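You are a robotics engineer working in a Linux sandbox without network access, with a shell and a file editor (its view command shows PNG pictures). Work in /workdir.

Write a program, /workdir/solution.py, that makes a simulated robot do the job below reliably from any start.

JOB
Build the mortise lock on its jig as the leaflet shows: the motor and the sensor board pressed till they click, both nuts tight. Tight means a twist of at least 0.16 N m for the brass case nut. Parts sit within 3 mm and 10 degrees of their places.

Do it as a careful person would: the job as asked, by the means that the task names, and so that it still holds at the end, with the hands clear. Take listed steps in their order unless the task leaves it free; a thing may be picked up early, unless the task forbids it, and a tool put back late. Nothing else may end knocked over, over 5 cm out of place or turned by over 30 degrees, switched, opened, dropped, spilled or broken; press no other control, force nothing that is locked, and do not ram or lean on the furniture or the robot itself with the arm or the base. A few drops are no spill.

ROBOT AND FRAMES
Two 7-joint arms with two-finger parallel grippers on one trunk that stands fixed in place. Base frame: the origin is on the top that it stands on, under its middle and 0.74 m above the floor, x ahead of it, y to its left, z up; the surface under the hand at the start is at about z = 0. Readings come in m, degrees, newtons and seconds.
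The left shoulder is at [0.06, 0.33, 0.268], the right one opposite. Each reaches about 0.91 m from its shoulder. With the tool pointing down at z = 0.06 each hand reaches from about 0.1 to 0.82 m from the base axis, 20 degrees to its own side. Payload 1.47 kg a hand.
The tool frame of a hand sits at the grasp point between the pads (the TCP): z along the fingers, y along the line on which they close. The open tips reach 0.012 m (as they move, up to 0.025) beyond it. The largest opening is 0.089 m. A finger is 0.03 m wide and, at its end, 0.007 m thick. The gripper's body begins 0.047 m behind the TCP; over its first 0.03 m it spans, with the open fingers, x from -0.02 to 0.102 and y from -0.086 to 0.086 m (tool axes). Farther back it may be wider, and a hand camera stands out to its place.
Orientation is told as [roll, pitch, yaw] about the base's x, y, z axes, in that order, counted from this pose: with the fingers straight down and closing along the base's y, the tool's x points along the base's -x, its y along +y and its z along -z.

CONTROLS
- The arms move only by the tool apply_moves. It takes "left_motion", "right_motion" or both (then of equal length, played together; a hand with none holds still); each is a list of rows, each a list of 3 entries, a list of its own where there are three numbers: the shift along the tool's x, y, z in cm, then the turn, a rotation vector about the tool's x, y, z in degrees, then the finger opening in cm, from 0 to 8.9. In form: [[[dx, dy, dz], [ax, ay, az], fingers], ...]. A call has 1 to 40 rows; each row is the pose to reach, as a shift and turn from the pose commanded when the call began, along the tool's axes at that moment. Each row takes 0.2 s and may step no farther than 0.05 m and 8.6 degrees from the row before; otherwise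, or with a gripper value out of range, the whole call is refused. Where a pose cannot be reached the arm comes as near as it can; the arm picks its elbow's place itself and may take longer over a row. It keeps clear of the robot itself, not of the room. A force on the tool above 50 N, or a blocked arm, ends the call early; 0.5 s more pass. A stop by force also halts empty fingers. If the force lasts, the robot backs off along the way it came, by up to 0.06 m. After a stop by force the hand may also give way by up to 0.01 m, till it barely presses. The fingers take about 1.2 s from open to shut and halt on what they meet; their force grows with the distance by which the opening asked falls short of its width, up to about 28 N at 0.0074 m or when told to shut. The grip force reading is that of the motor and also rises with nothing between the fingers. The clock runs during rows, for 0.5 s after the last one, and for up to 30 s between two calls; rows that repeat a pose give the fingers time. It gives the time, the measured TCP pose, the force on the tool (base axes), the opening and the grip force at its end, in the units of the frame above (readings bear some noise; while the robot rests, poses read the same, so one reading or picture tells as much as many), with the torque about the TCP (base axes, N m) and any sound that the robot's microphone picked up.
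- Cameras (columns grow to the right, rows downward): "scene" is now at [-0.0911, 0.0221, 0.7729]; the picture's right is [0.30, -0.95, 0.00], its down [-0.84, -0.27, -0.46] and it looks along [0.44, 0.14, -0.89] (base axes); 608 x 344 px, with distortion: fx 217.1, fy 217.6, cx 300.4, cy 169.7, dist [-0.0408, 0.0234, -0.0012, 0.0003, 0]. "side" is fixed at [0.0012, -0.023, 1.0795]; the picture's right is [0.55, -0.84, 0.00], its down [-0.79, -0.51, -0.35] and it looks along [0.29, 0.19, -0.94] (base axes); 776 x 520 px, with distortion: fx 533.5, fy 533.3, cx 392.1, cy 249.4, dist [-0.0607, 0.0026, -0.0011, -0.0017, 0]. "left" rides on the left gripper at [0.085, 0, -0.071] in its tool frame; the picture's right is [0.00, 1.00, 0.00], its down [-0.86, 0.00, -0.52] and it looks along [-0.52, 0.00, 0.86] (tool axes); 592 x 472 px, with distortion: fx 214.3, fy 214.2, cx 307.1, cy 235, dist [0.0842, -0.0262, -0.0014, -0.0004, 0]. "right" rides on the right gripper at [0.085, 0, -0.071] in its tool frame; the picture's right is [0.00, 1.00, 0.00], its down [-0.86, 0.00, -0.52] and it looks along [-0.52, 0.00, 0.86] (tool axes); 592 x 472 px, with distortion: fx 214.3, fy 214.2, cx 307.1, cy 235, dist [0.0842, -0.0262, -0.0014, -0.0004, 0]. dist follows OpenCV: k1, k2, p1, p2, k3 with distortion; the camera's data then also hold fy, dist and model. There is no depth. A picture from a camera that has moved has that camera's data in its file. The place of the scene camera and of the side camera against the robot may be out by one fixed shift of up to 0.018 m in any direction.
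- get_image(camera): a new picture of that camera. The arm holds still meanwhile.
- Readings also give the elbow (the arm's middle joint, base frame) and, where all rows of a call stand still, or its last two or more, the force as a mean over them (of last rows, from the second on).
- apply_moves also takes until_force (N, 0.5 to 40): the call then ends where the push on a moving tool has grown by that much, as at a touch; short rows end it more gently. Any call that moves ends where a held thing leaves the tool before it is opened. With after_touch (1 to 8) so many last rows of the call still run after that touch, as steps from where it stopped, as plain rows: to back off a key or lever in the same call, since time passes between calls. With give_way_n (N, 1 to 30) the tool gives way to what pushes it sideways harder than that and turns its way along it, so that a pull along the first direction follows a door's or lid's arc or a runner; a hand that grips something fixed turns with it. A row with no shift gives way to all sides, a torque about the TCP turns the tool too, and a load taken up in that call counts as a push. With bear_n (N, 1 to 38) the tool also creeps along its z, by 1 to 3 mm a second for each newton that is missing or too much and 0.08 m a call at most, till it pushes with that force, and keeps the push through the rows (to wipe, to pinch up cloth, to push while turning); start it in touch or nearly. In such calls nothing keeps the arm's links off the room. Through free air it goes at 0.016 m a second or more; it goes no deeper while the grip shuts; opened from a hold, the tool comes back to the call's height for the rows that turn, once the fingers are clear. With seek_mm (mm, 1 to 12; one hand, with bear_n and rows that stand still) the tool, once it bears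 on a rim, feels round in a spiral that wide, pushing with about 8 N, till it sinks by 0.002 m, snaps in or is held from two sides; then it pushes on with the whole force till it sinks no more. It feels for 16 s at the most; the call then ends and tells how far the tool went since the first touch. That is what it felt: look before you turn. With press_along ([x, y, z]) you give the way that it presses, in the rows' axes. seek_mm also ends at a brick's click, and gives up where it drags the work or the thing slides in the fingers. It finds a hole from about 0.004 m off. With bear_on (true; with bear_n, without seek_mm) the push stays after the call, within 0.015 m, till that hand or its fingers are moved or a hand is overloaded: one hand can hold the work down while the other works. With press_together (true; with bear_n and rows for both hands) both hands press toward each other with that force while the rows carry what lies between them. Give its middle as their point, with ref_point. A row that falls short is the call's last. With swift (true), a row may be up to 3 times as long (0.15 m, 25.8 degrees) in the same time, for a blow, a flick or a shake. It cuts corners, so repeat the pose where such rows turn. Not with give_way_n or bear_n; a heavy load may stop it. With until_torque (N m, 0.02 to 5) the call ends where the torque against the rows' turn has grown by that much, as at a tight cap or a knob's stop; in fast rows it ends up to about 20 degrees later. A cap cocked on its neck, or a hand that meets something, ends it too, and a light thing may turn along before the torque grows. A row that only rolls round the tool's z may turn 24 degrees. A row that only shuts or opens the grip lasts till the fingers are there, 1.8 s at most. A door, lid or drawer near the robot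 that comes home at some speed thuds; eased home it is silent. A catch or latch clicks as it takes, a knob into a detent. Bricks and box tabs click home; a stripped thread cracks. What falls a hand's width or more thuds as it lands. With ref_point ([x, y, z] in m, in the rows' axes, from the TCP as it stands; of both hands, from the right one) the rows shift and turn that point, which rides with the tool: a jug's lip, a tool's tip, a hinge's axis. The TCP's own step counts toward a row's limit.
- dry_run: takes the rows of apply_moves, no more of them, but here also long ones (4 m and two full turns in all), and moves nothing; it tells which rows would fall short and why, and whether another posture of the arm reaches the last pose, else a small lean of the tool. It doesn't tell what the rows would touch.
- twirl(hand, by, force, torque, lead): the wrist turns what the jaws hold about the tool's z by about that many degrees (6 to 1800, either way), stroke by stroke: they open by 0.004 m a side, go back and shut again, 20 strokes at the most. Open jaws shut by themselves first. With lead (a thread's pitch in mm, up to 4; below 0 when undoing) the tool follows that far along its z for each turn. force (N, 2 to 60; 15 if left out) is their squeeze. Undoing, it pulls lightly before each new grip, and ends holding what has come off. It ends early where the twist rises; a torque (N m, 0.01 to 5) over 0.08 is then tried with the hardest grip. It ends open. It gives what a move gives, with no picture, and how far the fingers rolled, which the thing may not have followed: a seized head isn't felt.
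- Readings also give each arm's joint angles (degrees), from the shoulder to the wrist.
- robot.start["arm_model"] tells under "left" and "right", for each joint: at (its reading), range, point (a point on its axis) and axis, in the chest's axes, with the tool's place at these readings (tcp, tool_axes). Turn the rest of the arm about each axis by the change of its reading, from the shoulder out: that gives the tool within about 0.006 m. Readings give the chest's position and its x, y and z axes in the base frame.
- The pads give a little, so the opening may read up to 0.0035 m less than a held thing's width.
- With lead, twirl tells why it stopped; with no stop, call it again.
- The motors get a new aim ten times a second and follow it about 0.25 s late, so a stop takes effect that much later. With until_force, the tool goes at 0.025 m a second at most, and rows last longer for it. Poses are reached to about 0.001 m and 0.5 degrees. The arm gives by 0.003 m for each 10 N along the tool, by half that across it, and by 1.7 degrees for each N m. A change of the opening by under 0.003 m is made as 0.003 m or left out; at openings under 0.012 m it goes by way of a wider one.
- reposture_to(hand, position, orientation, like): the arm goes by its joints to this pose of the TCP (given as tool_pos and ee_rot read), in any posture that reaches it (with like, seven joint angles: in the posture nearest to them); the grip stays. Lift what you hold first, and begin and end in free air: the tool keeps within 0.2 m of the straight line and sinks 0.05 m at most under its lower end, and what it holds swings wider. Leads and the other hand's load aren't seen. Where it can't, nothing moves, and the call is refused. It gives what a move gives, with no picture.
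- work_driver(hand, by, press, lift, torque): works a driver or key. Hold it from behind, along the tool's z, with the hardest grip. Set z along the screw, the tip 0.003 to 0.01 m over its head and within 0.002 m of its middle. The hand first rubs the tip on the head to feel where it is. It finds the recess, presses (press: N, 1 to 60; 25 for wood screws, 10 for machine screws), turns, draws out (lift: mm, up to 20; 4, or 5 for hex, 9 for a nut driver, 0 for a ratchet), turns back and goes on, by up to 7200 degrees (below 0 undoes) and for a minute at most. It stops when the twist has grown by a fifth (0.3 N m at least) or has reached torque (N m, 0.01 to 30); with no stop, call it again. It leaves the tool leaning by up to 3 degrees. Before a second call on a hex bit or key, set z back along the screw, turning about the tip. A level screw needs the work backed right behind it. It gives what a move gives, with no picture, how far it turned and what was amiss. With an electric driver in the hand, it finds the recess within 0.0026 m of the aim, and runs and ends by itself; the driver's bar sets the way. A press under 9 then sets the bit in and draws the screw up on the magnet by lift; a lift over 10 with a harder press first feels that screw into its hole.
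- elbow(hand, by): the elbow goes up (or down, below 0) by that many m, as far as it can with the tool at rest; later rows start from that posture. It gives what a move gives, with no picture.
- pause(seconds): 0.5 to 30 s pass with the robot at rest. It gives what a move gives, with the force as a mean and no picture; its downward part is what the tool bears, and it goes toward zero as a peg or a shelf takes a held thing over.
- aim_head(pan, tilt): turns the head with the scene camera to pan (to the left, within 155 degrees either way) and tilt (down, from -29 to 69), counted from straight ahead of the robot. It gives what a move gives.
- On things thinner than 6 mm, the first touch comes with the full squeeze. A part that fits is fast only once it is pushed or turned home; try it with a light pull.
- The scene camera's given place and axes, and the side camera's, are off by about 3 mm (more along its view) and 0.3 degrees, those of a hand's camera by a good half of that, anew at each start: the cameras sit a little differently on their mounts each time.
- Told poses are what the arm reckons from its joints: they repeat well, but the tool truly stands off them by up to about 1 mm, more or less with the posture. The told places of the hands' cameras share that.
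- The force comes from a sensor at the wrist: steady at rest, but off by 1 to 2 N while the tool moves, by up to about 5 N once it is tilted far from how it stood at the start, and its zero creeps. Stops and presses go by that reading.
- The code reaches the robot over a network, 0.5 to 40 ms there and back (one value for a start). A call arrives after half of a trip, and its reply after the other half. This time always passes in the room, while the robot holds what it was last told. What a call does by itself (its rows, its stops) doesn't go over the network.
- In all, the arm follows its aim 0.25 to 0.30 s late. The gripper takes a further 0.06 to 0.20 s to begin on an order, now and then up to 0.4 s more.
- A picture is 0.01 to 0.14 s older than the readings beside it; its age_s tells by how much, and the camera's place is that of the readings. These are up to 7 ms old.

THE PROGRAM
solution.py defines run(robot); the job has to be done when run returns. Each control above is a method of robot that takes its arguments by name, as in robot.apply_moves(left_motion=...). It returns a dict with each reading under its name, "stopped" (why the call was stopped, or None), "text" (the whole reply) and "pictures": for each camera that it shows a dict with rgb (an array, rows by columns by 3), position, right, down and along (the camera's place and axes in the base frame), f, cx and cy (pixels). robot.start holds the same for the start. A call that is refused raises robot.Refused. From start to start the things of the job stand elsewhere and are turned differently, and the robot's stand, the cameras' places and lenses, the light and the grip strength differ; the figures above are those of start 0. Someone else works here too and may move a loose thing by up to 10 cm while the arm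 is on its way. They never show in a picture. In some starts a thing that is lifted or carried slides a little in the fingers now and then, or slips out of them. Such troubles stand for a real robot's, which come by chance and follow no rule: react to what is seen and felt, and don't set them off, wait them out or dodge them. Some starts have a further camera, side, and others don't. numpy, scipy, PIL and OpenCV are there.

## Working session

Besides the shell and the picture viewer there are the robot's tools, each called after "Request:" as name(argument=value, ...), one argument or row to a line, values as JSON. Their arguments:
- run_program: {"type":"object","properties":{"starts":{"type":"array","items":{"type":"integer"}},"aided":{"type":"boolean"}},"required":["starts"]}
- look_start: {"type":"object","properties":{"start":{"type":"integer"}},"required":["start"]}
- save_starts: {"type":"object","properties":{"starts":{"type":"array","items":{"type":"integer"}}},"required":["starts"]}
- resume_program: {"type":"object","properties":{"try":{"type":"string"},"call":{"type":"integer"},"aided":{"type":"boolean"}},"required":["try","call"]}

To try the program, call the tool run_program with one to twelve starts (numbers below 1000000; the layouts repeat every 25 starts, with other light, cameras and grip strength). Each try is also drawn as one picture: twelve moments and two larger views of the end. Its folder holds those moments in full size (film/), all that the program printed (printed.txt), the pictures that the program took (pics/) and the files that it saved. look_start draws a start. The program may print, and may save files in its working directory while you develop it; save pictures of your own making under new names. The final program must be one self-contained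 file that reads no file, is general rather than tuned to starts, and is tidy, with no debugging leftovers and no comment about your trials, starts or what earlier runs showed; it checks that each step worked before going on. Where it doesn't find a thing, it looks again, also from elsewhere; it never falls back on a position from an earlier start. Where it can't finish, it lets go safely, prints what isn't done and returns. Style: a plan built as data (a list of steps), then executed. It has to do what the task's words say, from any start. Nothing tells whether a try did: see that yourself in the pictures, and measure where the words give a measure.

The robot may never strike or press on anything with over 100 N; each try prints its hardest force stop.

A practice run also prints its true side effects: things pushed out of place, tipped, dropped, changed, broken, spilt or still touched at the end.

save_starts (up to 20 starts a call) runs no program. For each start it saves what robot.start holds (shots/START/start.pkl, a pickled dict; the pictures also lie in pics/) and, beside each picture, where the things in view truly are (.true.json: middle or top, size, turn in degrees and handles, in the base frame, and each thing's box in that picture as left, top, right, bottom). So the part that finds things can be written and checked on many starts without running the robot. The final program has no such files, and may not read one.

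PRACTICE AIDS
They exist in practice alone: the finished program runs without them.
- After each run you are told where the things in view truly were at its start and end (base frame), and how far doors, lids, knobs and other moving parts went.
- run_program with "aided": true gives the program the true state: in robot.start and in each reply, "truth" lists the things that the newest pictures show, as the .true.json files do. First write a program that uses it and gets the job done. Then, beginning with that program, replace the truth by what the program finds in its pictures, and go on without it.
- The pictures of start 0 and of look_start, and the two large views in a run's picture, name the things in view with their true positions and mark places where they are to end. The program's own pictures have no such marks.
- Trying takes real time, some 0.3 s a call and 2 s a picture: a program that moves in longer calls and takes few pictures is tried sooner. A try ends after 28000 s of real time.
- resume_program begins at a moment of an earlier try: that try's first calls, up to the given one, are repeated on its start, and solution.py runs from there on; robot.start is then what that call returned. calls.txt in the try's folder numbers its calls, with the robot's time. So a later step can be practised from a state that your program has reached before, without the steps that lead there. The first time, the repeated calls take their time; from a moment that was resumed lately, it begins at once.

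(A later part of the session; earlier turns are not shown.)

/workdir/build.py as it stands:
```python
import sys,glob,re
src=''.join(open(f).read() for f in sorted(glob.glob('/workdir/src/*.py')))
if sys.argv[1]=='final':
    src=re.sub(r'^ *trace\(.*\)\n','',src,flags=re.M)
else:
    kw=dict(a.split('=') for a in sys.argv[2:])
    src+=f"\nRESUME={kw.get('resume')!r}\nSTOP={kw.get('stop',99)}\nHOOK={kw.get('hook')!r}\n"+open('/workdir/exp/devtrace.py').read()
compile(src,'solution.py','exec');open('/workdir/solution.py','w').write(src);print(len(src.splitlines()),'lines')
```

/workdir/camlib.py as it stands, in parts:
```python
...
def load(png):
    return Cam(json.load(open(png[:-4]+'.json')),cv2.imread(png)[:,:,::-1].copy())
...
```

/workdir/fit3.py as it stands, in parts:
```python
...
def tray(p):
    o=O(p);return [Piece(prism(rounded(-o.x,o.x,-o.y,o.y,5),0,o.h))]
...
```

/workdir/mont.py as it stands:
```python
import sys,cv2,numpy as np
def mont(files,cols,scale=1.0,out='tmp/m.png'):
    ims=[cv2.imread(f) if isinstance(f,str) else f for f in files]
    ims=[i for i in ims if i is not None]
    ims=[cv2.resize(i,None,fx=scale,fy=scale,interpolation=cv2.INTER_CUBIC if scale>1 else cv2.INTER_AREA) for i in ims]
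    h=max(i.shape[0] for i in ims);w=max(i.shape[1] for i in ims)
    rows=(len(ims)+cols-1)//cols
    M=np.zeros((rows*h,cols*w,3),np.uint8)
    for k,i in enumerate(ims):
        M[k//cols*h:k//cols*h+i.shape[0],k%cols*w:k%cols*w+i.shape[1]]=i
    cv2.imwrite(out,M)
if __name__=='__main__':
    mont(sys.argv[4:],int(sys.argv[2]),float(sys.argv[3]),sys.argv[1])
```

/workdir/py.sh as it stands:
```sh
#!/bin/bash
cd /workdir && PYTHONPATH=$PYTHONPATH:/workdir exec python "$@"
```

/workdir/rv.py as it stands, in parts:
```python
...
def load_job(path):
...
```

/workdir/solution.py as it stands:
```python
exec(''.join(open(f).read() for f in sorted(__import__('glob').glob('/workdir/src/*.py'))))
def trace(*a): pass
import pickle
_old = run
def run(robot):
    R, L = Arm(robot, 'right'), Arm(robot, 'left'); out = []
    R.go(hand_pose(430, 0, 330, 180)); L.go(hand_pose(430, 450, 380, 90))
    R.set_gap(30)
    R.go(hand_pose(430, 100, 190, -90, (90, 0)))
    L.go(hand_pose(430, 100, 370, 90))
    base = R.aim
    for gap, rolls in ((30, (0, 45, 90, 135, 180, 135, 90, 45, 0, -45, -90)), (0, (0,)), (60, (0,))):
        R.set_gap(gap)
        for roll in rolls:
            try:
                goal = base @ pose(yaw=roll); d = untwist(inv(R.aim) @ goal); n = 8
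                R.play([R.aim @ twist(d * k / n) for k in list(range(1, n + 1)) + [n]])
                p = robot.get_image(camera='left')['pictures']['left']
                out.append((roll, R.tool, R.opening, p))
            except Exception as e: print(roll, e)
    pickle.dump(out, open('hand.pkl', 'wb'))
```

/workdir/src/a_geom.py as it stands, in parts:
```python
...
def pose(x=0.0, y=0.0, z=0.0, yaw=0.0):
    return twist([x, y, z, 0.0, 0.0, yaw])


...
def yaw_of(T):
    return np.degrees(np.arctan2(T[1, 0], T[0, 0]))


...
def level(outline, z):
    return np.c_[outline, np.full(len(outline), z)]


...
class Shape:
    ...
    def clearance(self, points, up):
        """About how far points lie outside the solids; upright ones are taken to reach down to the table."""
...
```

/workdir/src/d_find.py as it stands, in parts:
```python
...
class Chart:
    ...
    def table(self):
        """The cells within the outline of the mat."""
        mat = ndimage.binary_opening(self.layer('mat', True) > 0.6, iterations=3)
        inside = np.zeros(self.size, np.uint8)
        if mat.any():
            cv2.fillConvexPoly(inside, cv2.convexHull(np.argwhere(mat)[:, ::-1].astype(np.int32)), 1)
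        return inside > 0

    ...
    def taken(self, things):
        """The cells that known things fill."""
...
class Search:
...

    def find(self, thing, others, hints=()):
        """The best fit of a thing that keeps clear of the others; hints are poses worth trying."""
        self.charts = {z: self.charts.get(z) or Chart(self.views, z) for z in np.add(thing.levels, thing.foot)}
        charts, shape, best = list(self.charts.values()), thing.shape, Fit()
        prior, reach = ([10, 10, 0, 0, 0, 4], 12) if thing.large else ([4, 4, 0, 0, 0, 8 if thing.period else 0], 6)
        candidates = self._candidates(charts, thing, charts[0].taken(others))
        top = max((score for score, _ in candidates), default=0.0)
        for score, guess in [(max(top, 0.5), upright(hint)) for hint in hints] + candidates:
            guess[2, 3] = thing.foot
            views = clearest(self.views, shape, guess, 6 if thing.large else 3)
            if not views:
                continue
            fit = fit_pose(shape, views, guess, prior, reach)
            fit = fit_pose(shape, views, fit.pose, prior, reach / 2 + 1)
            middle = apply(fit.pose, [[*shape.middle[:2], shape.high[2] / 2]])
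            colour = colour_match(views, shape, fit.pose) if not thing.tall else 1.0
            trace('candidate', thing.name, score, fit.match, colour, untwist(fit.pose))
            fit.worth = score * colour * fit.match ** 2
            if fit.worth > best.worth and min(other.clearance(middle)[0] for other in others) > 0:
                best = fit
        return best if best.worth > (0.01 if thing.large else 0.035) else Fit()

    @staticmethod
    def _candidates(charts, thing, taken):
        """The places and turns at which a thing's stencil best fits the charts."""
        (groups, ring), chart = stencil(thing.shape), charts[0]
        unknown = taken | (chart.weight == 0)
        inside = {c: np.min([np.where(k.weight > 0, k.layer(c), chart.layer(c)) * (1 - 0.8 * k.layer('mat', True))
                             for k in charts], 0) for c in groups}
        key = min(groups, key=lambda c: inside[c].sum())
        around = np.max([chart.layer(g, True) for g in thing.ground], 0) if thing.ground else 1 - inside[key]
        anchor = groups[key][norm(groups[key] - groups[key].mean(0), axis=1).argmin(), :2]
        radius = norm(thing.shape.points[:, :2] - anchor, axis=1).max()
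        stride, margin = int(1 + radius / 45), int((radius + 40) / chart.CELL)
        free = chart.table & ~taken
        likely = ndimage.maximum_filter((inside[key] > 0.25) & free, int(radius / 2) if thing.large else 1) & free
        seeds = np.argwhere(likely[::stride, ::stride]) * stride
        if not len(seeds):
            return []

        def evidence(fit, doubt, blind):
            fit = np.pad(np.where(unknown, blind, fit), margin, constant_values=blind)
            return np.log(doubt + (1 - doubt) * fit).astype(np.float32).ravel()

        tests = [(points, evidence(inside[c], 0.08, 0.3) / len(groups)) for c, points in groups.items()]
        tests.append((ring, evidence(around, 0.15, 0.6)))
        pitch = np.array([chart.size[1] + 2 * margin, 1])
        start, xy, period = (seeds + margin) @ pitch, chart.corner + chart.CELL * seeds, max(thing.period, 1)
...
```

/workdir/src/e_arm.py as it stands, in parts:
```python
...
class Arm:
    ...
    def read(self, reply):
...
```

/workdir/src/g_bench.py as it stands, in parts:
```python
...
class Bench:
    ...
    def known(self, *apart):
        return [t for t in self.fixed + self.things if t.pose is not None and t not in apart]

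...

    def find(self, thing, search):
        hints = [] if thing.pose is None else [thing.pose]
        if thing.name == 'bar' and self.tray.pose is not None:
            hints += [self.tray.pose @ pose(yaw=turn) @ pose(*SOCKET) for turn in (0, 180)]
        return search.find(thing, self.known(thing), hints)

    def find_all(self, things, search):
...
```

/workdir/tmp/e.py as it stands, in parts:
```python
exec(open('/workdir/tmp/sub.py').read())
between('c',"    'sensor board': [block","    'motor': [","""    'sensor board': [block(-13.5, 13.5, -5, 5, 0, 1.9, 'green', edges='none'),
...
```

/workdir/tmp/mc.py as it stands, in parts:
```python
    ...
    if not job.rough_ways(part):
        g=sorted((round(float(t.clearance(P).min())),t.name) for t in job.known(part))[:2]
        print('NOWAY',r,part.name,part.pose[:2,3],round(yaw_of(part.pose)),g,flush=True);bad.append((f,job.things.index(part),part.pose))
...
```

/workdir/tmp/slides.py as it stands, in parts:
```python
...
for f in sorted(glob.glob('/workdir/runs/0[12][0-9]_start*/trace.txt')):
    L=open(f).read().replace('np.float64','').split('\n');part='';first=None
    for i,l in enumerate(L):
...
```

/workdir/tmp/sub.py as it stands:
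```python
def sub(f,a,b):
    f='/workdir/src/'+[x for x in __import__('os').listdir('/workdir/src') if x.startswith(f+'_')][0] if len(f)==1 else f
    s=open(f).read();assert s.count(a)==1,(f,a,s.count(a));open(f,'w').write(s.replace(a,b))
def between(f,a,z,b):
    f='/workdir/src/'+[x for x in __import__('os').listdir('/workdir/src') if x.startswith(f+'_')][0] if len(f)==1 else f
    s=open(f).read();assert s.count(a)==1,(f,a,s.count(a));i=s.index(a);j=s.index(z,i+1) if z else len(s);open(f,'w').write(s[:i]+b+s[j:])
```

```bash
cd /workdir && grep -n "found\|cand bar\|cand tray" runs/025_start10/trace.txt | sed 's/np.float64//g; s/array//g; s/  */ /g' | cut -c1-170 | head -60; cat dev.py
```

```text
24:[63 57s] found jig (0.026, 0.33, ([307.71, 170.47, 15. , 0. , -90.16]))
25:[63 57s] cand tray [0.61 0.33 0.74] [401.3 446.48 90.85]
26:[63 57s] found tray (0.049, 0.33, ([401.3 , 446.48, -0. , 0. , 90.85]))
28:[63 57s] found cover (0.23, 0.54, ([ 414.16, -175.17, -0. , 0. , -34.25]))
30:[63 57s] found large carton (0.074, 0.31, ([646.09, 602.73, 0. , 0. , -92.42]))
32:[63 57s] found small carton (0.193, 0.51, ([ 648.19, -300.28, -0. , 0. , -86.07]))
36:[63 57s] found leaflet (0.105, 0.43, ([628.28, 170.09, 0. , 0. , -90.3 ]))
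46:[90 96s] cand tray [0.59 0.54 0.78] [398.21 443.46 90.79]
47:[90 96s] cand tray [0.59 0.54 0.78] [398.21 443.67 90.79]
48:[90 96s] found tray (0.133, 0.54, ([398.21, 443.67, -0. , 0. , 90.79]))
51:[90 96s] found cover (0.438, 0.73, ([ 414.36, -175.06, 0. , 0. , -34.26]))
54:[90 96s] found large carton (0.209, 0.51, ([642.89, 600.38, 0. , 0. , -91.94]))
57:[90 96s] found small carton (0.264, 0.61, ([ 649.1 , -300.09, 0. , 0. , -86.13]))
61:[90 96s] found leaflet (0.343, 0.77, ([626.65, 173.91, 0. , 0. , -90.91]))
75:[90 96s] cand bar [0.91 0.64 0.46] [414.26 563.77 96.18]
76:[90 96s] cand bar [0.91 0.24 0. ] [379.59 321.46 -94.15]
77:[90 96s] cand bar [0.91 0.44 0.24] [744.65 355.04 21.09]
78:[90 96s] cand bar [0.88 0.41 0.38] [742.94 354.08 61.45]
79:[90 96s] cand bar [0.76 0.56 0.84] [750.02 380.89 82.54]
80:[90 96s] cand bar [0.76 0.38 0.72] [768.96 380.68 9.15]
81:[90 96s] cand bar [0.65 0.26 0.4 ] [350.28 92.4 1.87]
82:[90 96s] cand bar [0.61 0.25 0.76] [344.65 91.56 46.36]
115:[90 96s] found copper tumbler (0.563, 0.77, ([398.21, 437.88, 16. , 0. , -89.36]))
116:[90 96s] found nut (0.53, 0.8, ([401.49, 13.98, 0. , 0. , 0. ]))
119:[90 96s] found follower (0.507, 0.77, ([327.25, 498.67, 0. , 0. , -11.25]))
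120:[90 96s] found spring (0.481, 0.85, ([474.79, 504.2 , -0. , 0. , 15.85]))
121:[90 96s] found white gear (0.465, 0.71, ([450.01, 267.85, -0. , 0. , 0. ]))
122:[90 96s] found dead bolt (0.461, 0.76, ([191.51, 482.57, -0. , 0. , -0.6 ]))
123:[90 96s] found blue tumbler (0.455, 0.69, ([399.09, 385.9 , 16. , 0. , -88.75]))
124:[90 96s] found nut (0.453, 0.72, ([205.69, 85.61, -0. , 0. , -0. ]))
125:[90 96s] found black gear (0.344, 0.82, ([175.62, 257.18, 0. , 0. , 0. ]))
126:[90 96s] found sleeve (0.327, 0.9, ([524.13, 587.77, -0. , 0. , 0. ]))
129:[90 96s] found sensor board (0.304, 0.73, ([426.77, 188.76, 0. , 0. , 108.89]))
130:[90 96s] found sleeve (0.299, 0.85, ([251.35, 435.95, 0. , 0. , -0. ]))
131:[90 96s] found brass tumbler (0.297, 0.71, ([400.27, 334.26, 16. , 0. , -89.45]))
132:[90 96s] found motor (0.277, 0.69, ([134.22, 69.9 , 0. , 0. , 6.64]))
133:[90 96s] found bar (0.198, 0.56, ([750.02, 380.89, 8. , 0. , 82.54]))
134:[90 96s] found latch bolt (0.127, 0.69, ([ 409.72, 131.22, -0. , 0. , -113.42]))
import glob,pickle
for f in sorted(glob.glob('/workdir/src/*.py')): exec(compile(open(f).read(),f,'exec'))
from mont import mont
JIG=SHAPES['jig']
TR=[]
def trace(*a): TR.append(a)
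np.set_printoptions(precision=2,suppress=True,linewidth=200)
def draw(view,shape,T,scale=3,pad=25,sites=True,roi=None,size=None):
    C=inv(view.pose)@T
    s=Sites(view,shape,C,2.0,spacing=3.0)
    uv=view.project(apply(C,shape.points))
    x0,y0=np.maximum(uv.min(0)-pad,0).astype(int);x1,y1=np.minimum(uv.max(0)+pad,[view.width,view.height]).astype(int)
    if roi: x0,y0,x1,y1=roi
    if size: scale=size/max(x1-x0,y1-y0,1)
    if x1-x0<2 or y1-y0<2: return np.zeros((10,10,3),np.uint8)
    im=cv2.resize(view.rgb[y0:y1,x0:x1,::-1].astype(np.uint8),None,fx=scale,fy=scale,interpolation=cv2.INTER_CUBIC)
    if sites:
        for p in s.uv:
            q=(p-[x0,y0]+0.5)*scale-0.5
            cv2.circle(im,(int(q[0]*16),int(q[1]*16)),16,(255,0,255),-1,cv2.LINE_AA,4)
    return im
def static_mask(rgbs):
    sd=np.std(np.array(rgbs,np.float32),0).mean(2); mean=np.mean(rgbs,(0,3))
    m=(np.max(rgbs,(0,3))<95); m[405:]=1
    m=cv2.dilate(cv2.morphologyEx(m.astype(np.uint8),cv2.MORPH_CLOSE,np.ones((25,25))),np.ones((9,9)))
    return (1-m).astype(np.uint8)
def model_fit(build,params,views,T0,poseprior,fixed=(),sig=1.5,iters=(5,3,2,2,2),perview=(0.15,0.05),verbose=True):
    """joint fit of model parameters, object pose and small per-view corrections"""
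    names=[k for k in params if k not in fixed];P=dict(params);T=T0.copy();nv=len(views);D=np.zeros((nv,6));Tt=np.zeros(6)
    for width in iters:
        shape=Shape(build(P));n=len(names)+6+6*nv
        dV=[(np.concatenate([p.points for p in build({**P,k:P[k]+0.02})])-shape.points) for k in names]
        Js=[];S=[]
        for vi,v in enumerate(views):
            C=twist(D[vi])@inv(v.pose)@T
            s=Sites(v,shape,C,width);S.append(s);J=np.zeros((len(s.t),n))
            for k,dv in enumerate(dV):
                dp=dv[shape.i[s.edge]]*(1-s.t[:,None])+dv[shape.j[s.edge]]*s.t[:,None]
                if np.any(dp): J[:,k]=((v.project(apply(C,s.points+dp))-s.uv)*s.normal).sum(1)/0.02
            for k,d in enumerate(0.02*np.eye(6)):
                J[:,len(names)+k]=s.shift(C@twist(d))/0.02
                J[:,len(names)+6+6*vi+k]=s.shift(twist(d)@C)/0.02
            Js.append(J)
        J=np.concatenate(Js);off=np.concatenate([s.offset for s in S]);st=np.concatenate([s.strength for s in S]);ln=np.concatenate([s.length for s in S])
        prior=np.r_[[sig]*len(names),np.maximum(poseprior,1e-3),([perview[0]]*3+[perview[1]]*3)*nv]
        cur=np.r_[[P[k]-params[k] for k in names],Tt,D.ravel()];x=np.zeros(n)
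        for sigma in np.geomspace(width/2,0.55,8):
            miss=off-(J@x)[:,None];like=st*np.exp(-0.5*(miss/sigma)**2);share=like/(like.sum(1,keepdims=True)+0.25);w=ln/5/sigma**2
            H=(J.T*w*share.sum(1))@J+np.diag(prior**-2.)
            x=x+np.linalg.solve(H,J.T@(w*(share*miss).sum(1))-(x+cur)/prior**2)
        for k,nm in enumerate(names):P[nm]+=x[k]
        T=T@twist(x[len(names):len(names)+6]);Tt+=x[len(names):len(names)+6];D+=x[len(names)+6:].reshape(nv,6)
    sd=np.sqrt(np.diag(np.linalg.inv(H)))
    match=(st*np.exp(-0.5*(miss/0.7)**2)).max(1)@ln/ln.sum()
    if verbose:
        print('match',round(match,3),'pose',untwist(T))
        print(', '.join(f'{k}={P[k]:.2f}'+(f'(±{sd[i]:.1f})' if sd[i]>0.12 else '') for i,k in enumerate(names)))
    return P,T,D
```

```bash
cd /workdir && cat > tmp/tray.py <<'E'
from rv import *
for r in sorted(glob.glob('runs/02[0-5]_start*')):
    S=sorted(glob.glob(r+'/state_*.pkl'))
    if not S: continue
    st=pickle.load(open(S[0],'rb'))
    T={d['name']:d['pose'] for d in st['things']}
    if st['index']>0 or T['tray'] is None: continue
    I=inv(T['tray'])
    print(r,T['tray'][:2,3],round(yaw_of(T['tray'])),[ (n[:3],None if T[n] is None else (I@T[n])[:2,3].round(0).tolist()) for n in ('bar','brass tumbler','blue tumbler','copper tumbler')], T['leaflet'][:2,3].round(0))
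E
./py.sh tmp/tray.py; ./py.sh - <<'E'
from rv import *
j,s=load_job(sorted(glob.glob('runs/025_start10/state_*.pkl'))[0])
print(j.table.min(0),j.table.max(0))
E
```

```text
runs/020_start3 [418.28 479.08] 87 [('bar', [120.0, -18.0]), ('bra', [-110.0, 0.0]), ('blu', [-58.0, -0.0]), ('cop', [-6.0, -0.0])] [624. 197.]
runs/021_start1 [392.88 476.94] 79 [('bar', [119.0, -18.0]), ('bra', [-110.0, -0.0]), ('blu', [-58.0, -0.0]), ('cop', [-7.0, -0.0])] [620. 216.]
runs/021_start3 [418.38 479.67] 87 [('bar', [120.0, -18.0]), ('bra', [-111.0, 0.0]), ('blu', [-58.0, 0.0]), ('cop', [-6.0, 0.0])] [623. 197.]
runs/022_start1 [392.62 477.53] 79 [('bar', [124.0, -15.0]), ('bra', [-111.0, -0.0]), ('blu', [-59.0, -0.0]), ('cop', [-7.0, -1.0])] [620. 216.]
runs/022_start3 [418.52 477.99] 87 [('bar', [127.0, -16.0]), ('bra', [-109.0, 1.0]), ('blu', [-56.0, 0.0]), ('cop', [-4.0, 0.0])] [623. 198.]
runs/022_start5 [430.82 463.26] 93 [('bar', [120.0, -18.0]), ('bra', [-110.0, -0.0]), ('blu', [-58.0, -0.0]), ('cop', [-6.0, -0.0])] [621.  93.]
runs/022_start9 [415.64 459.59] 90 [('bar', [119.0, -18.0]), ('bra', [-110.0, -0.0]), ('blu', [-59.0, -0.0]), ('cop', [-7.0, -0.0])] [624. 183.]
runs/023_start0 [383.64 464.58] 100 [('bar', [120.0, -17.0]), ('bra', [-110.0, 0.0]), ('blu', [-58.0, 0.0]), ('cop', [-6.0, 0.0])] [614. 158.]
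runs/023_start2 [415.02 461.07] 90 [('bar', [118.0, -18.0]), ('bra', [-111.0, 0.0]), ('blu', [-59.0, -0.0]), ('cop', [-7.0, 0.0])] [619. 160.]
runs/023_start4 [415.79 462.2 ] 90 [('bar', [122.0, -16.0]), ('bra', [-111.0, 0.0]), ('blu', [-61.0, -1.0]), ('cop', [-8.0, -0.0])] [623. 192.]
runs/023_start6 [415.07 459.72] 90 [('bar', [119.0, -18.0]), ('bra', [-110.0, -0.0]), ('blu', [-58.0, 0.0]), ('cop', [-6.0, -0.0])] [623. 217.]
runs/023_start7 [391.64 461.31] 93 [('bar', [119.0, -19.0]), ('bra', [-109.0, -1.0]), ('blu', [-58.0, -1.0]), ('cop', [-6.0, -1.0])] [604. 151.]
runs/023_start8 [407.08 461.98] 90 [('bar', [120.0, -18.0]), ('bra', [-110.0, -0.0]), ('blu', [-58.0, -0.0]), ('cop', [-6.0, -0.0])] [621. 140.]
runs/025_start1 [392.76 477.5 ] 79 [('bar', [125.0, -15.0]), ('bra', [-111.0, -0.0]), ('blu', [-59.0, -0.0]), ('cop', [-7.0, -0.0])] [620. 216.]
runs/025_start10 [398.21 443.67] 91 [('bar', [-68.0, -351.0]), ('bra', [-109.0, -1.0]), ('blu', [-58.0, -0.0]), ('cop', [-6.0, 0.0])] [627. 174.]
runs/025_start11 [424.13 442.19] 87 [('bar', [119.0, -18.0]), ('bra', [-110.0, -0.0]), ('blu', [-58.0, -0.0]), ('cop', [-6.0, 0.0])] [599. 178.]
runs/025_start25 [383.3  464.36] 100 [('bar', [120.0, -18.0]), ('bra', [-110.0, -0.0]), ('blu', [-58.0, -0.0]), ('cop', [-6.0, -0.0])] [615. 159.]
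runs/025_start27 [414.74 460.98] 90 [('bar', [119.0, -18.0]), ('bra', [-111.0, 0.0]), ('blu', [-59.0, -0.0]), ('cop', [-7.0, 0.0])] [619. 160.]
runs/025_start30 [431.3  464.78] 93 [('bar', [121.0, -17.0]), ('bra', [-111.0, 0.0]), ('blu', [-59.0, 0.0]), ('cop', [-6.0, 0.0])] [622.  97.]
[ 118.39 -411.02    0.  ] [818.39 768.98 154.47]
```

```bash
cd /workdir && python - <<'E'
exec(open('/workdir/tmp/sub.py').read())
sub('d','''    def find(self, thing, others, hints=()):
        """The best fit of a thing that keeps clear of the others; hints are poses worth trying."""''','''    def find(self, thing, others, hints=(), allowed=None):
        """The best fit of a thing that keeps clear of the others, at allowed points; hints are poses worth trying."""''')
sub('d','candidates = self._candidates(charts, thing, charts[0].taken(others))','candidates = self._candidates(charts, thing, charts[0].taken(others), allowed)')
sub('d','def _candidates(charts, thing, taken):','def _candidates(charts, thing, taken, allowed):')
sub('d','''        seeds = np.argwhere(likely[::stride, ::stride]) * stride
''','''        seeds = np.argwhere(likely[::stride, ::stride]) * stride
        if allowed and len(seeds):
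            seeds = seeds[allowed(chart.corner + chart.CELL * seeds)]
''')
sub('g','''    def find(self, thing, search):
        hints = [] if thing.pose is None else [thing.pose]
        if thing.name == 'bar' and self.tray.pose is not None:
            hints += [self.tray.pose @ pose(yaw=turn) @ pose(*SOCKET) for turn in (0, 180)]
        return search.find(thing, self.known(thing), hints)
''','''    def within_reach(self, points):
        reach = cdist(points, list(COLUMNS.values())).min(1)
        clear = np.min([thing.clearance(level(points, 1.0)) for thing in self.known() if thing.tall], 0) > 0
        return clear & (reach < 780) & (points[:, 0] > 0)

    def over_tray(self, points):
        return self.tray.clearance(level(points, 4.0)) < 10

    def find(self, thing, search):
        hints, allowed = [] if thing.pose is None else [thing.pose], None if thing.large else self.within_reach
        if thing.stand and thing.pose is None and self.tray.pose is not None:
            hints = [self.tray.pose @ pose(yaw=turn) @ pose(*SOCKET) for turn in (0, 180) if thing.name == 'bar']
            allowed = self.over_tray
        return search.find(thing, self.known(thing), hints, allowed)
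''')
E
sed -i 's/round(float(t.clearance(P).min()))/round(float(min(t.clearance(P).min(),99)))/' tmp/mc.py
python build.py dev; grep -n "found spring\|see spring\|examined" runs/022_start9/trace.txt runs/024_start9/trace.txt | cut -c1-200 | head; ls runs/024_start9 runs/022_start9 | head -40; ls shots
```

```text
2037 lines
runs/022_start9/trace.txt:123:[90 97s] found spring (0.074, 0.56, array([612.99, 431.72,  -0.  ,   0.  ,  13.02]))
runs/022_start9/trace.txt:132:[106 135s] examined spring [612.99 431.72   5.5 ] worth 0.37 m 0.78 s 1.37 c 0.54 sh 0.46 su 0.99 [612.35 431.7   -0.44   3.46  12.31] err [ 0.68 -1.24 -0.95  0.31  0.  ]
runs/022_start9/trace.txt:139:[118 160s] examined spring [612.68 431.76   5.5 ] worth 0.41 m 0.84 s 1.32 c 0.53 sh 0.46 su 1.00 [612.57 432.29  -0.09   3.72  11.79] err [ 0.92 -0.66 -0.6  -0.21  0.  ]
runs/022_start9/trace.txt:146:[130 185s] examined spring [612.92 432.34   5.5 ] worth 0.37 m 0.81 s 1.28 c 0.47 sh 0.47 su 0.99 [ 612.59  431.73   -0.4     3.55 -168.2 ] err [  0.93  -1.24  -0.91 179.
runs/022_start9/trace.txt:153:[142 210s] examined spring [612.93 431.76   5.5 ] worth 0.38 m 0.78 s 1.38 c 0.56 sh 0.46 su 0.99 [612.53 431.79  -0.34   3.43  12.1 ] err [ 0.86 -1.16 -0.85  0.1   0.  ]
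runs/022_start9/trace.txt:160:[154 236s] examined spring [612.86 431.84   5.5 ] worth 0.36 m 0.77 s 1.35 c 0.51 sh 0.46 su 0.99 [612.62 431.69  -0.41   3.65  12.24] err [ 0.97 -1.25 -0.92  0.24  0.  ]
runs/022_start9/trace.txt:167:[166 262s] examined spring [612.97 431.75   5.5 ] worth 0.35 m 0.75 s 1.37 c 0.54 sh 0.46 su 0.98 [612.44 431.44  -0.65   3.43  11.93] err [ 0.76 -1.49 -1.16 -0.07  0.  ]
runs/022_start9/trace.txt:174:[178 288s] examined spring [612.76 431.51   5.5 ] worth 0.36 m 0.76 s 1.31 c 0.52 sh 0.49 su 0.98 [612.51 431.57  -0.66   3.26  11.04] err [ 0.81 -1.37 -1.17 -0.96  0.  ]
runs/022_start9/trace.txt:181:[190 314s] examined spring [612.81 431.63   5.5 ] worth 0.35 m 0.75 s 1.33 c 0.53 sh 0.46 su 0.99 [612.45 432.14  -0.58   3.45  11.99] err [ 0.77 -0.79 -1.09 -0.01  0.  ]
runs/022_start9/trace.txt:188:[202 340s] examined spring [612.77 432.21   5.5 ] worth 0.37 m 0.77 s 1.36 c 0.56 sh 0.46 su 0.98 [612.41 431.75  -0.54   3.69  12.55] err [ 0.76 -1.19 -1.05  0.55  0.  ]
runs/022_start9:
calls.txt
film
film.png
fit_02_spring.jpg
fit_03_spring.jpg
fit_04_spring.jpg
fit_05_spring.jpg
fit_06_spring.jpg
fit_07_spring.jpg
fit_08_spring.jpg
fit_09_spring.jpg
fit_10_spring.jpg
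fit_11_spring.jpg
fit_12_spring.jpg
fit_13_spring.jpg
fit_14_spring.jpg
fit_15_spring.jpg
fit_16_spring.jpg
pics
printed.txt
solution.py
state_0090.pkl
state_0106.pkl
state_0118.pkl
state_0130.pkl
state_0142.pkl
state_0154.pkl
state_0166.pkl
state_0178.pkl
state_0190.pkl
state_0202.pkl
state_0214.pkl
state_0226.pkl
state_0238.pkl
state_0250.pkl
state_0262.pkl
trace.txt
views.pkl

0
1
10
11
2
3
4
5
6
7
8
9grep: runs/024_start9/trace.txt: No such file or directory
```

```bash
cd /workdir && (timeout 300 ./py.sh tmp/mc.py 1 200 > tmp/mc1.txt 2>&1 & timeout 300 ./py.sh tmp/mc.py 2 200 > tmp/mc2.txt 2>&1; wait); cat tmp/mc1.txt tmp/mc2.txt
```

```text
NOWAY 022_start9 spring [695.57 424.91] 12 [(16, 'leaflet'), (29, 'large carton')]
NOWAY 022_start9 spring [562.15 413.54] 12 [(8, 'leaflet'), (45, 'large carton')]
NOWAY 022_start9 spring [683.94 445.03] 11 [(9, 'large carton'), (36, 'leaflet')]
NOWAY 022_start9 spring [671.43 414.29] 12 [(6, 'leaflet'), (40, 'large carton')]
72 15 4
NOWAY 022_start9 spring [685.13 445.47] 12 [(8, 'large carton'), (37, 'leaflet')]
NOWAY 022_start9 spring [696.56 424.04] -168 [(15, 'leaflet'), (30, 'large carton')]
NOWAY 022_start9 spring [553.5  412.99] 13 [(8, 'leaflet'), (45, 'large carton')]
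51 8 3
```

```bash
cd /workdir && ls shots/9 shots/9/pics; python - <<'E'
import json,glob
for s in range(12):
    out={}
    for f in glob.glob(f'shots/{s}/**/*.true.json',recursive=True):
        d=json.load(open(f))
        L=d if isinstance(d,list) else d.get('things',d)
        for t in L: out[t['name']+str([round(c,2) for c in (t.get('centre') or t.get('middle') or t.get('top'))[:2]])]=t
    print(s,[k for k in out if 'spring' in k or 'carton' in k or 'leaflet' in k or 'box' in k])
print(json.dumps(list(out.values())[0]))
E
```

```text
shots/9:
pics
start.pkl

shots/9/pics:
000_left.json
000_left.png
000_left.true.json
000_right.json
000_right.png
000_right.true.json
000_scene.json
000_scene.png
000_scene.true.json
000_side.json
000_side.png
000_side.true.json
0 ['red bolt spring[0.44, 0.24]']
1 ['red bolt spring[0.28, 0.47]']
2 ['red bolt spring[0.23, 0.55]']
3 ['red bolt spring[0.4, 0.25]']
4 ['red bolt spring[0.48, 0.36]']
5 ['red bolt spring[0.18, 0.27]']
6 ['red bolt spring[0.5, 0.61]']
7 ['red bolt spring[0.15, 0.33]']
8 ['red bolt spring[0.29, 0.39]']
9 ['red bolt spring[0.61, 0.43]']
10 ['red bolt spring[0.47, 0.5]']
11 ['red bolt spring[0.43, 0.26]']
{"name": "brass latch bolt", "centre": [0.261, 0.365, 0.009], "size": [0.024, 0.062, 0.017], "yaw": 138.0, "tilt": 0, "foot_top_z": [0.0, 0.017], "box": [222, 2, 270, 62]}
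```

Request:
look_start(
  start=9,
)

```text
t: 0.0
left_tool_pos: [0.3646, 0.4691, 0.3408]
left_ee_rot: [0.0, 0.0, 0.0]
left_ft_force: [0.0, 0.0, 0.0]
left_moment: [0.0, 0.0, 0.0]
left_opening: 0.0888
left_grip_force: 0.0
left_joint angles: [-40.0, -28.6, 11.6, 124.6, 5.6, 83.5, 149.6]
left_elbow: [-0.0061, 0.261, 0.5501]
right_tool_pos: [0.3902, 0.0342, 0.2746]
right_ee_rot: [0.0, 0.0, -0.1]
right_ft_force: [0.0, 0.0, 0.0]
right_moment: [0.0, 0.0, 0.0]
right_opening: 0.0888
right_grip_force: 0.0
right_joint angles: [43.3, 2.8, 4.7, 106.0, -0.2, 71.3, -132.0]
right_elbow: [0.1051, -0.2809, 0.5579]
chest position: [0.0, 0.0001, 0.2679]
chest axes: [[1.0, -0.0004, 0.0], [0.0004, 1.0, 0.0], [0.0, 0.0, 1.0]]
head pan, tilt: [20.7, 59.4]
pictures: runs/027_start9/pics/000_scene.png, runs/027_start9/pics/000_right.png, runs/027_start9/pics/000_left.png, runs/027_start9/pics/000_side.png
```

View /workdir/runs/027_start9/pics/000_side.png

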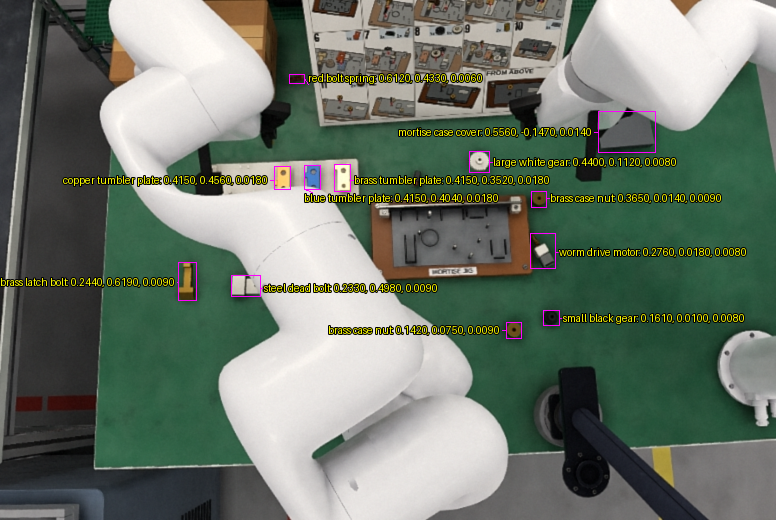

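View /workdir/runs/027_start9/pics/000_left.png

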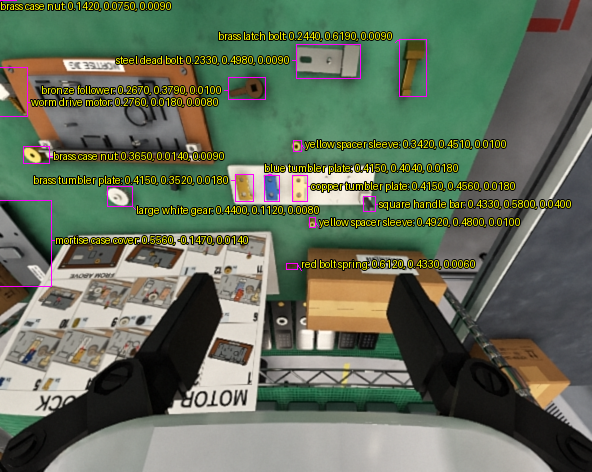

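Request:
run_program(
  starts=[1,10,29,31,32,33],
  aided=true,
)

```text
start 1: the program ran to its end; ended at 1218 s after 824 calls; force stops 0; side effects: none; picture: runs/028_start1/film.png
truly, at the start (base frame, m): brass latch bolt middle [0.419, 0.195, 0.009], turned -1.0 degrees; red bolt spring middle [0.281, 0.47, 0.006], turned -143.0 degrees; bronze follower middle [0.186, 0.162, 0.01], turned -75.0 degrees; steel dead bolt middle [0.516, 0.524, 0.009], turned -18.0 degrees; brass tumbler plate middle [0.373, 0.371, 0.018], turned -101.0 degrees; blue tumbler plate middle [0.382, 0.422, 0.018], turned -101.0 degrees; copper tumbler plate middle [0.392, 0.473, 0.018], turned -101.0 degrees; large white gear middle [0.266, -0.197, 0.008], turned 164.0 degrees; small black gear middle [0.397, -0.172, 0.008], turned 51.0 degrees; yellow spacer sleeve middle [0.187, 0.495, 0.01], turned 151.0 degrees; yellow spacer sleeve middle [0.408, 0.256, 0.01], turned -7.0 degrees; mortise case cover middle [0.505, -0.193, 0.014], turned 89.0 degrees; square handle bar middle [0.433, 0.592, 0.04], turned -101.0 degrees; brass case nut middle [0.199, 0.068, 0.009], turned -56.0 degrees; brass case nut middle [0.389, -0.081, 0.009], turned -87.0 degrees; worm drive motor middle [0.458, 0.065, 0.008], turned -12.0 degrees
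truly, at the end (base frame, m): brass latch bolt middle [0.322, 0.24, 0.024], turned -90.0 degrees; red bolt spring middle [0.276, 0.241, 0.021], turned 90.0 degrees; bronze follower middle [0.303, 0.219, 0.025], turned -90.0 degrees; steel dead bolt middle [0.309, 0.166, 0.024], turned -90.0 degrees; brass tumbler plate middle [0.3, 0.168, 0.021], turned -90.0 degrees; blue tumbler plate middle [0.299, 0.168, 0.025], turned -90.0 degrees; copper tumbler plate middle [0.299, 0.168, 0.029], turned -89.0 degrees; large white gear middle [0.294, 0.124, 0.023], turned 118.0 degrees; small black gear middle [0.318, 0.107, 0.023], turned 7.0 degrees; yellow spacer sleeve middle [0.34, 0.206, 0.025], turned 91.0 degrees; yellow spacer sleeve middle [0.266, 0.141, 0.025], turned -52.0 degrees; mortise case cover middle [0.304, 0.17, 0.033], turned -90.0 degrees; square handle bar middle [0.303, 0.205, 0.047], turned -179.0 degrees; brass case nut middle [0.339, 0.206, 0.046], turned -20.0 degrees; brass case nut middle [0.266, 0.141, 0.046], turned -152.0 degrees; worm drive motor middle [0.297, 0.091, 0.023], turned -90.0 degrees

start 10: the program ran to its end; ended at 1055 s after 722 calls; force stops 0; side effects: none; picture: runs/028_start10/film.png
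truly, at the start (base frame, m): brass latch bolt middle [0.41, 0.131, 0.009], turned -113.0 degrees; red bolt spring middle [0.475, 0.504, 0.006], turned 16.0 degrees; bronze follower middle [0.315, 0.501, 0.01], turned -11.0 degrees; steel dead bolt middle [0.192, 0.482, 0.009], turned 0.0 degrees; brass tumbler plate middle [0.4, 0.336, 0.018], turned -89.0 degrees; blue tumbler plate middle [0.399, 0.388, 0.018], turned -89.0 degrees; copper tumbler plate middle [0.398, 0.44, 0.018], turned -89.0 degrees; large white gear middle [0.45, 0.267, 0.008], turned 49.0 degrees; small black gear middle [0.176, 0.256, 0.008], turned -141.0 degrees; yellow spacer sleeve middle [0.251, 0.436, 0.01], turned 60.0 degrees; yellow spacer sleeve middle [0.524, 0.588, 0.01], turned 146.0 degrees; mortise case cover middle [0.415, -0.175, 0.014], turned -34.0 degrees; square handle bar middle [0.414, 0.564, 0.04], turned -89.0 degrees; brass case nut middle [0.402, 0.014, 0.009], turned -115.0 degrees; brass case nut middle [0.206, 0.086, 0.009], turned -173.0 degrees; worm drive motor middle [0.135, 0.07, 0.008], turned 5.0 degrees
truly, at the end (base frame, m): brass latch bolt middle [0.322, 0.24, 0.024], turned -90.0 degrees; red bolt spring middle [0.276, 0.241, 0.021], turned 90.0 degrees; bronze follower middle [0.303, 0.22, 0.025], turned -90.0 degrees; steel dead bolt middle [0.308, 0.166, 0.024], turned -90.0 degrees; brass tumbler plate middle [0.299, 0.167, 0.021], turned -91.0 degrees; blue tumbler plate middle [0.299, 0.168, 0.025], turned -91.0 degrees; copper tumbler plate middle [0.299, 0.168, 0.029], turned -90.0 degrees; large white gear middle [0.293, 0.124, 0.023], turned 49.0 degrees; small black gear middle [0.318, 0.108, 0.023], turned 144.0 degrees; yellow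 spacer sleeve middle [0.266, 0.141, 0.025], turned -30.0 degrees; yellow spacer sleeve middle [0.34, 0.206, 0.025], turned -33.0 degrees; mortise case cover middle [0.304, 0.169, 0.033], turned -90.0 degrees; square handle bar middle [0.303, 0.207, 0.047], turned -180.0 degrees; brass case nut middle [0.266, 0.141, 0.046], turned 176.0 degrees; brass case nut middle [0.339, 0.206, 0.046], turned 58.0 degrees; worm drive motor middle [0.296, 0.091, 0.023], turned -90.0 degrees

start 29: the program ran to its end; ended at 736 s after 869 calls; force stops 0; side effects: none; picture: runs/028_start29/film.png
truly, at the start (base frame, m): brass latch bolt middle [0.465, 0.173, 0.009], turned -174.0 degrees; red bolt spring middle [0.477, 0.364, 0.006], turned -175.0 degrees; bronze follower middle [0.369, 0.647, 0.01], turned -86.0 degrees; steel dead bolt middle [0.256, 0.405, 0.009], turned 176.0 degrees; brass tumbler plate middle [0.415, 0.352, 0.018], turned -90.0 degrees; blue tumbler plate middle [0.415, 0.404, 0.018], turned -90.0 degrees; copper tumbler plate middle [0.415, 0.456, 0.018], turned -90.0 degrees; large white gear middle [0.207, 0.02, 0.008], turned 51.0 degrees; small black gear middle [0.2, 0.099, 0.008], turned 36.0 degrees; yellow spacer sleeve middle [0.335, 0.353, 0.01], turned -39.0 degrees; yellow spacer sleeve middle [0.433, 0.236, 0.01], turned 145.0 degrees; mortise case cover middle [0.472, -0.129, 0.014], turned 173.0 degrees; square handle bar middle [0.433, 0.58, 0.04], turned -90.0 degrees; brass case nut middle [0.447, 0.044, 0.009], turned 21.0 degrees; brass case nut middle [0.121, -0.064, 0.009], turned -114.0 degrees; worm drive motor middle [0.124, 0.248, 0.008], turned 3.0 degrees
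truly, at the end (base frame, m): brass latch bolt middle [0.321, 0.24, 0.024], turned -90.0 degrees; red bolt spring middle [0.276, 0.241, 0.021], turned 90.0 degrees; bronze follower middle [0.369, 0.647, 0.01], turned -86.0 degrees; steel dead bolt middle [0.251, 0.705, 0.009], turned -150.0 degrees; brass tumbler plate middle [0.415, 0.352, 0.018], turned -90.0 degrees; blue tumbler plate middle [0.415, 0.404, 0.018], turned -90.0 degrees; copper tumbler plate middle [0.415, 0.456, 0.018], turned -90.0 degrees; large white gear middle [0.207, 0.02, 0.008], turned 51.0 degrees; small black gear middle [0.2, 0.099, 0.008], turned 36.0 degrees; yellow spacer sleeve middle [0.335, 0.353, 0.01], turned -39.0 degrees; yellow spacer sleeve middle [0.433, 0.236, 0.01], turned 145.0 degrees; mortise case cover middle [0.472, -0.129, 0.014], turned 173.0 degrees; square handle bar middle [0.433, 0.58, 0.04], turned -90.0 degrees; brass case nut middle [0.447, 0.044, 0.009], turned 21.0 degrees; brass case nut middle [0.121, -0.064, 0.009], turned -114.0 degrees; worm drive motor middle [0.124, 0.248, 0.008], turned 3.0 degrees
Stopped because the dead bolt does not stay in its seat. Not fitted: dead bolt, follower, brass tumbler, blue tumbler, copper tumbler, sensor board, motor, black gear, white gear, sleeve, sleeve, cover, nut, nut, bar.

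start 31: the program ran to its end; ended at 1620 s after 1111 calls; force stops 0; side effects: none; picture: runs/028_start31/film.png
truly, at the start (base frame, m): brass latch bolt middle [0.453, 0.128, 0.009], turned -120.0 degrees; red bolt spring middle [0.498, 0.606, 0.006], turned 66.0 degrees; bronze follower middle [0.215, 0.293, 0.01], turned -114.0 degrees; steel dead bolt middle [0.228, 0.475, 0.009], turned -132.0 degrees; brass tumbler plate middle [0.415, 0.352, 0.018], turned -90.0 degrees; blue tumbler plate middle [0.415, 0.404, 0.018], turned -90.0 degrees; copper tumbler plate middle [0.415, 0.456, 0.018], turned -90.0 degrees; large white gear middle [0.421, 0.024, 0.008], turned 78.0 degrees; small black gear middle [0.293, -0.034, 0.008], turned 43.0 degrees; yellow spacer sleeve middle [0.338, 0.341, 0.01], turned -160.0 degrees; yellow spacer sleeve middle [0.303, 0.352, 0.01], turned 89.0 degrees; mortise case cover middle [0.477, -0.166, 0.014], turned -69.0 degrees; square handle bar middle [0.433, 0.58, 0.04], turned -90.0 degrees; brass case nut middle [0.329, -0.259, 0.009], turned 2.0 degrees; brass case nut middle [0.366, 0.004, 0.009], turned -153.0 degrees; worm drive motor middle [0.477, -0.003, 0.008], turned -20.0 degrees
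truly, at the end (base frame, m): brass latch bolt middle [0.322, 0.24, 0.024], turned -90.0 degrees; red bolt spring middle [0.276, 0.239, 0.021], turned -90.0 degrees; bronze follower middle [0.304, 0.22, 0.025], turned -91.0 degrees; steel dead bolt middle [0.309, 0.166, 0.024], turned -90.0 degrees; brass tumbler plate middle [0.299, 0.168, 0.021], turned -91.0 degrees; blue tumbler plate middle [0.299, 0.168, 0.025], turned -91.0 degrees; copper tumbler plate middle [0.299, 0.168, 0.029], turned -90.0 degrees; large white gear middle [0.293, 0.124, 0.023], turned 113.0 degrees; small black gear middle [0.318, 0.108, 0.023], turned -1.0 degrees; yellow spacer sleeve middle [0.34, 0.206, 0.025], turned -160.0 degrees; yellow spacer sleeve middle [0.266, 0.142, 0.025], turned -13.0 degrees; mortise case cover middle [0.304, 0.171, 0.033], turned -90.0 degrees; square handle bar middle [0.304, 0.206, 0.047], turned -91.0 degrees; brass case nut middle [0.339, 0.206, 0.046], turned -79.0 degrees; brass case nut middle [0.266, 0.141, 0.046], turned 137.0 degrees; worm drive motor middle [0.296, 0.091, 0.023], turned -91.0 degrees

start 32: the program ran to its end; ended at 364 s after 308 calls; force stops 0; side effects: none; picture: runs/028_start32/film.png
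truly, at the start (base frame, m): brass latch bolt middle [0.175, 0.238, 0.009], turned -114.0 degrees; red bolt spring middle [0.152, 0.329, 0.006], turned -179.0 degrees; bronze follower middle [0.284, 0.309, 0.01], turned 57.0 degrees; steel dead bolt middle [0.41, 0.65, 0.009], turned -62.0 degrees; brass tumbler plate middle [0.397, 0.354, 0.018], turned -87.0 degrees; blue tumbler plate middle [0.394, 0.406, 0.018], turned -87.0 degrees; copper tumbler plate middle [0.391, 0.458, 0.018], turned -87.0 degrees; large white gear middle [0.369, -0.027, 0.008], turned -2.0 degrees; small black gear middle [0.299, -0.084, 0.008], turned -58.0 degrees; yellow spacer sleeve middle [0.232, 0.54, 0.01], turned 73.0 degrees; yellow spacer sleeve middle [0.483, 0.45, 0.01], turned 103.0 degrees; mortise case cover middle [0.363, -0.294, 0.014], turned -112.0 degrees; square handle bar middle [0.403, 0.582, 0.04], turned -87.0 degrees; brass case nut middle [0.385, -0.08, 0.009], turned -72.0 degrees; brass case nut middle [0.146, 0.124, 0.009], turned -54.0 degrees; worm drive motor middle [0.435, -0.036, 0.008], turned -84.0 degrees
truly, at the end (base frame, m): brass latch bolt middle [0.175, 0.238, 0.009], turned -114.0 degrees; red bolt spring middle [0.114, 0.278, 0.006], turned -5.0 degrees; bronze follower middle [0.284, 0.309, 0.01], turned 57.0 degrees; steel dead bolt middle [0.41, 0.65, 0.009], turned -62.0 degrees; brass tumbler plate middle [0.397, 0.354, 0.018], turned -87.0 degrees; blue tumbler plate middle [0.394, 0.406, 0.018], turned -87.0 degrees; copper tumbler plate middle [0.391, 0.458, 0.018], turned -87.0 degrees; large white gear middle [0.369, -0.027, 0.008], turned -2.0 degrees; small black gear middle [0.299, -0.084, 0.008], turned -58.0 degrees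; yellow spacer sleeve middle [0.232, 0.54, 0.01], turned 73.0 degrees; yellow spacer sleeve middle [0.483, 0.45, 0.01], turned 103.0 degrees; mortise case cover middle [0.363, -0.294, 0.014], turned -112.0 degrees; square handle bar middle [0.403, 0.582, 0.04], turned -87.0 degrees; brass case nut middle [0.385, -0.08, 0.009], turned -72.0 degrees; brass case nut middle [0.146, 0.124, 0.009], turned -54.0 degrees; worm drive motor middle [0.435, -0.036, 0.008], turned -84.0 degrees
Stopped because there is no way to take the spring. Not fitted: spring, latch bolt, dead bolt, follower, brass tumbler, blue tumbler, copper tumbler, sensor board, motor, black gear, white gear, sleeve, sleeve, cover, nut, nut, bar.

start 33: the program ran to its end; ended at 1166 s after 784 calls; force stops 0; side effects: none; picture: runs/028_start33/film.png
truly, at the start (base frame, m): brass latch bolt middle [0.33, 0.536, 0.009], turned -21.0 degrees; red bolt spring middle [0.293, 0.393, 0.006], turned 176.0 degrees; bronze follower middle [0.141, 0.231, 0.01], turned -6.0 degrees; steel dead bolt middle [0.497, 0.693, 0.009], turned 149.0 degrees; brass tumbler plate middle [0.407, 0.354, 0.018], turned -90.0 degrees; blue tumbler plate middle [0.408, 0.406, 0.018], turned -90.0 degrees; copper tumbler plate middle [0.408, 0.458, 0.018], turned -90.0 degrees; large white gear middle [0.199, 0.089, 0.008], turned 83.0 degrees; small black gear middle [0.42, 0.157, 0.008], turned -108.0 degrees; yellow spacer sleeve middle [0.504, 0.43, 0.01], turned -111.0 degrees; yellow spacer sleeve middle [0.485, 0.532, 0.01], turned 41.0 degrees; mortise case cover middle [0.499, -0.213, 0.014], turned 84.0 degrees; square handle bar middle [0.426, 0.582, 0.04], turned -90.0 degrees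; brass case nut middle [0.201, -0.025, 0.009], turned -79.0 degrees; brass case nut middle [0.381, -0.166, 0.009], turned 118.0 degrees; worm drive motor middle [0.27, -0.173, 0.008], turned 129.0 degrees
truly, at the end (base frame, m): brass latch bolt middle [0.322, 0.24, 0.024], turned -89.0 degrees; bronze follower middle [0.304, 0.219, 0.025], turned -90.0 degrees; steel dead bolt middle [0.309, 0.166, 0.024], turned -90.0 degrees; brass tumbler plate middle [0.3, 0.168, 0.021], turned -91.0 degrees; blue tumbler plate middle [0.3, 0.168, 0.025], turned -90.0 degrees; copper tumbler plate middle [0.299, 0.168, 0.029], turned -90.0 degrees; large white gear middle [0.293, 0.124, 0.023], turned 128.0 degrees; small black gear middle [0.318, 0.108, 0.023], turned 179.0 degrees; yellow spacer sleeve middle [0.339, 0.206, 0.025], turned -111.0 degrees; yellow spacer sleeve middle [0.266, 0.14, 0.025], turned 0.0 degrees; mortise case cover middle [0.303, 0.171, 0.033], turned -90.0 degrees; square handle bar middle [0.304, 0.206, 0.047], turned -90.0 degrees; brass case nut middle [0.339, 0.206, 0.046], turned -132.0 degrees; brass case nut middle [0.266, 0.141, 0.046], turned 51.0 degrees; worm drive motor middle [0.297, 0.091, 0.023], turned -90.0 degrees; bolt sensor board middle [0.344, 0.124, 0.023], turned -89.0 degrees
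```

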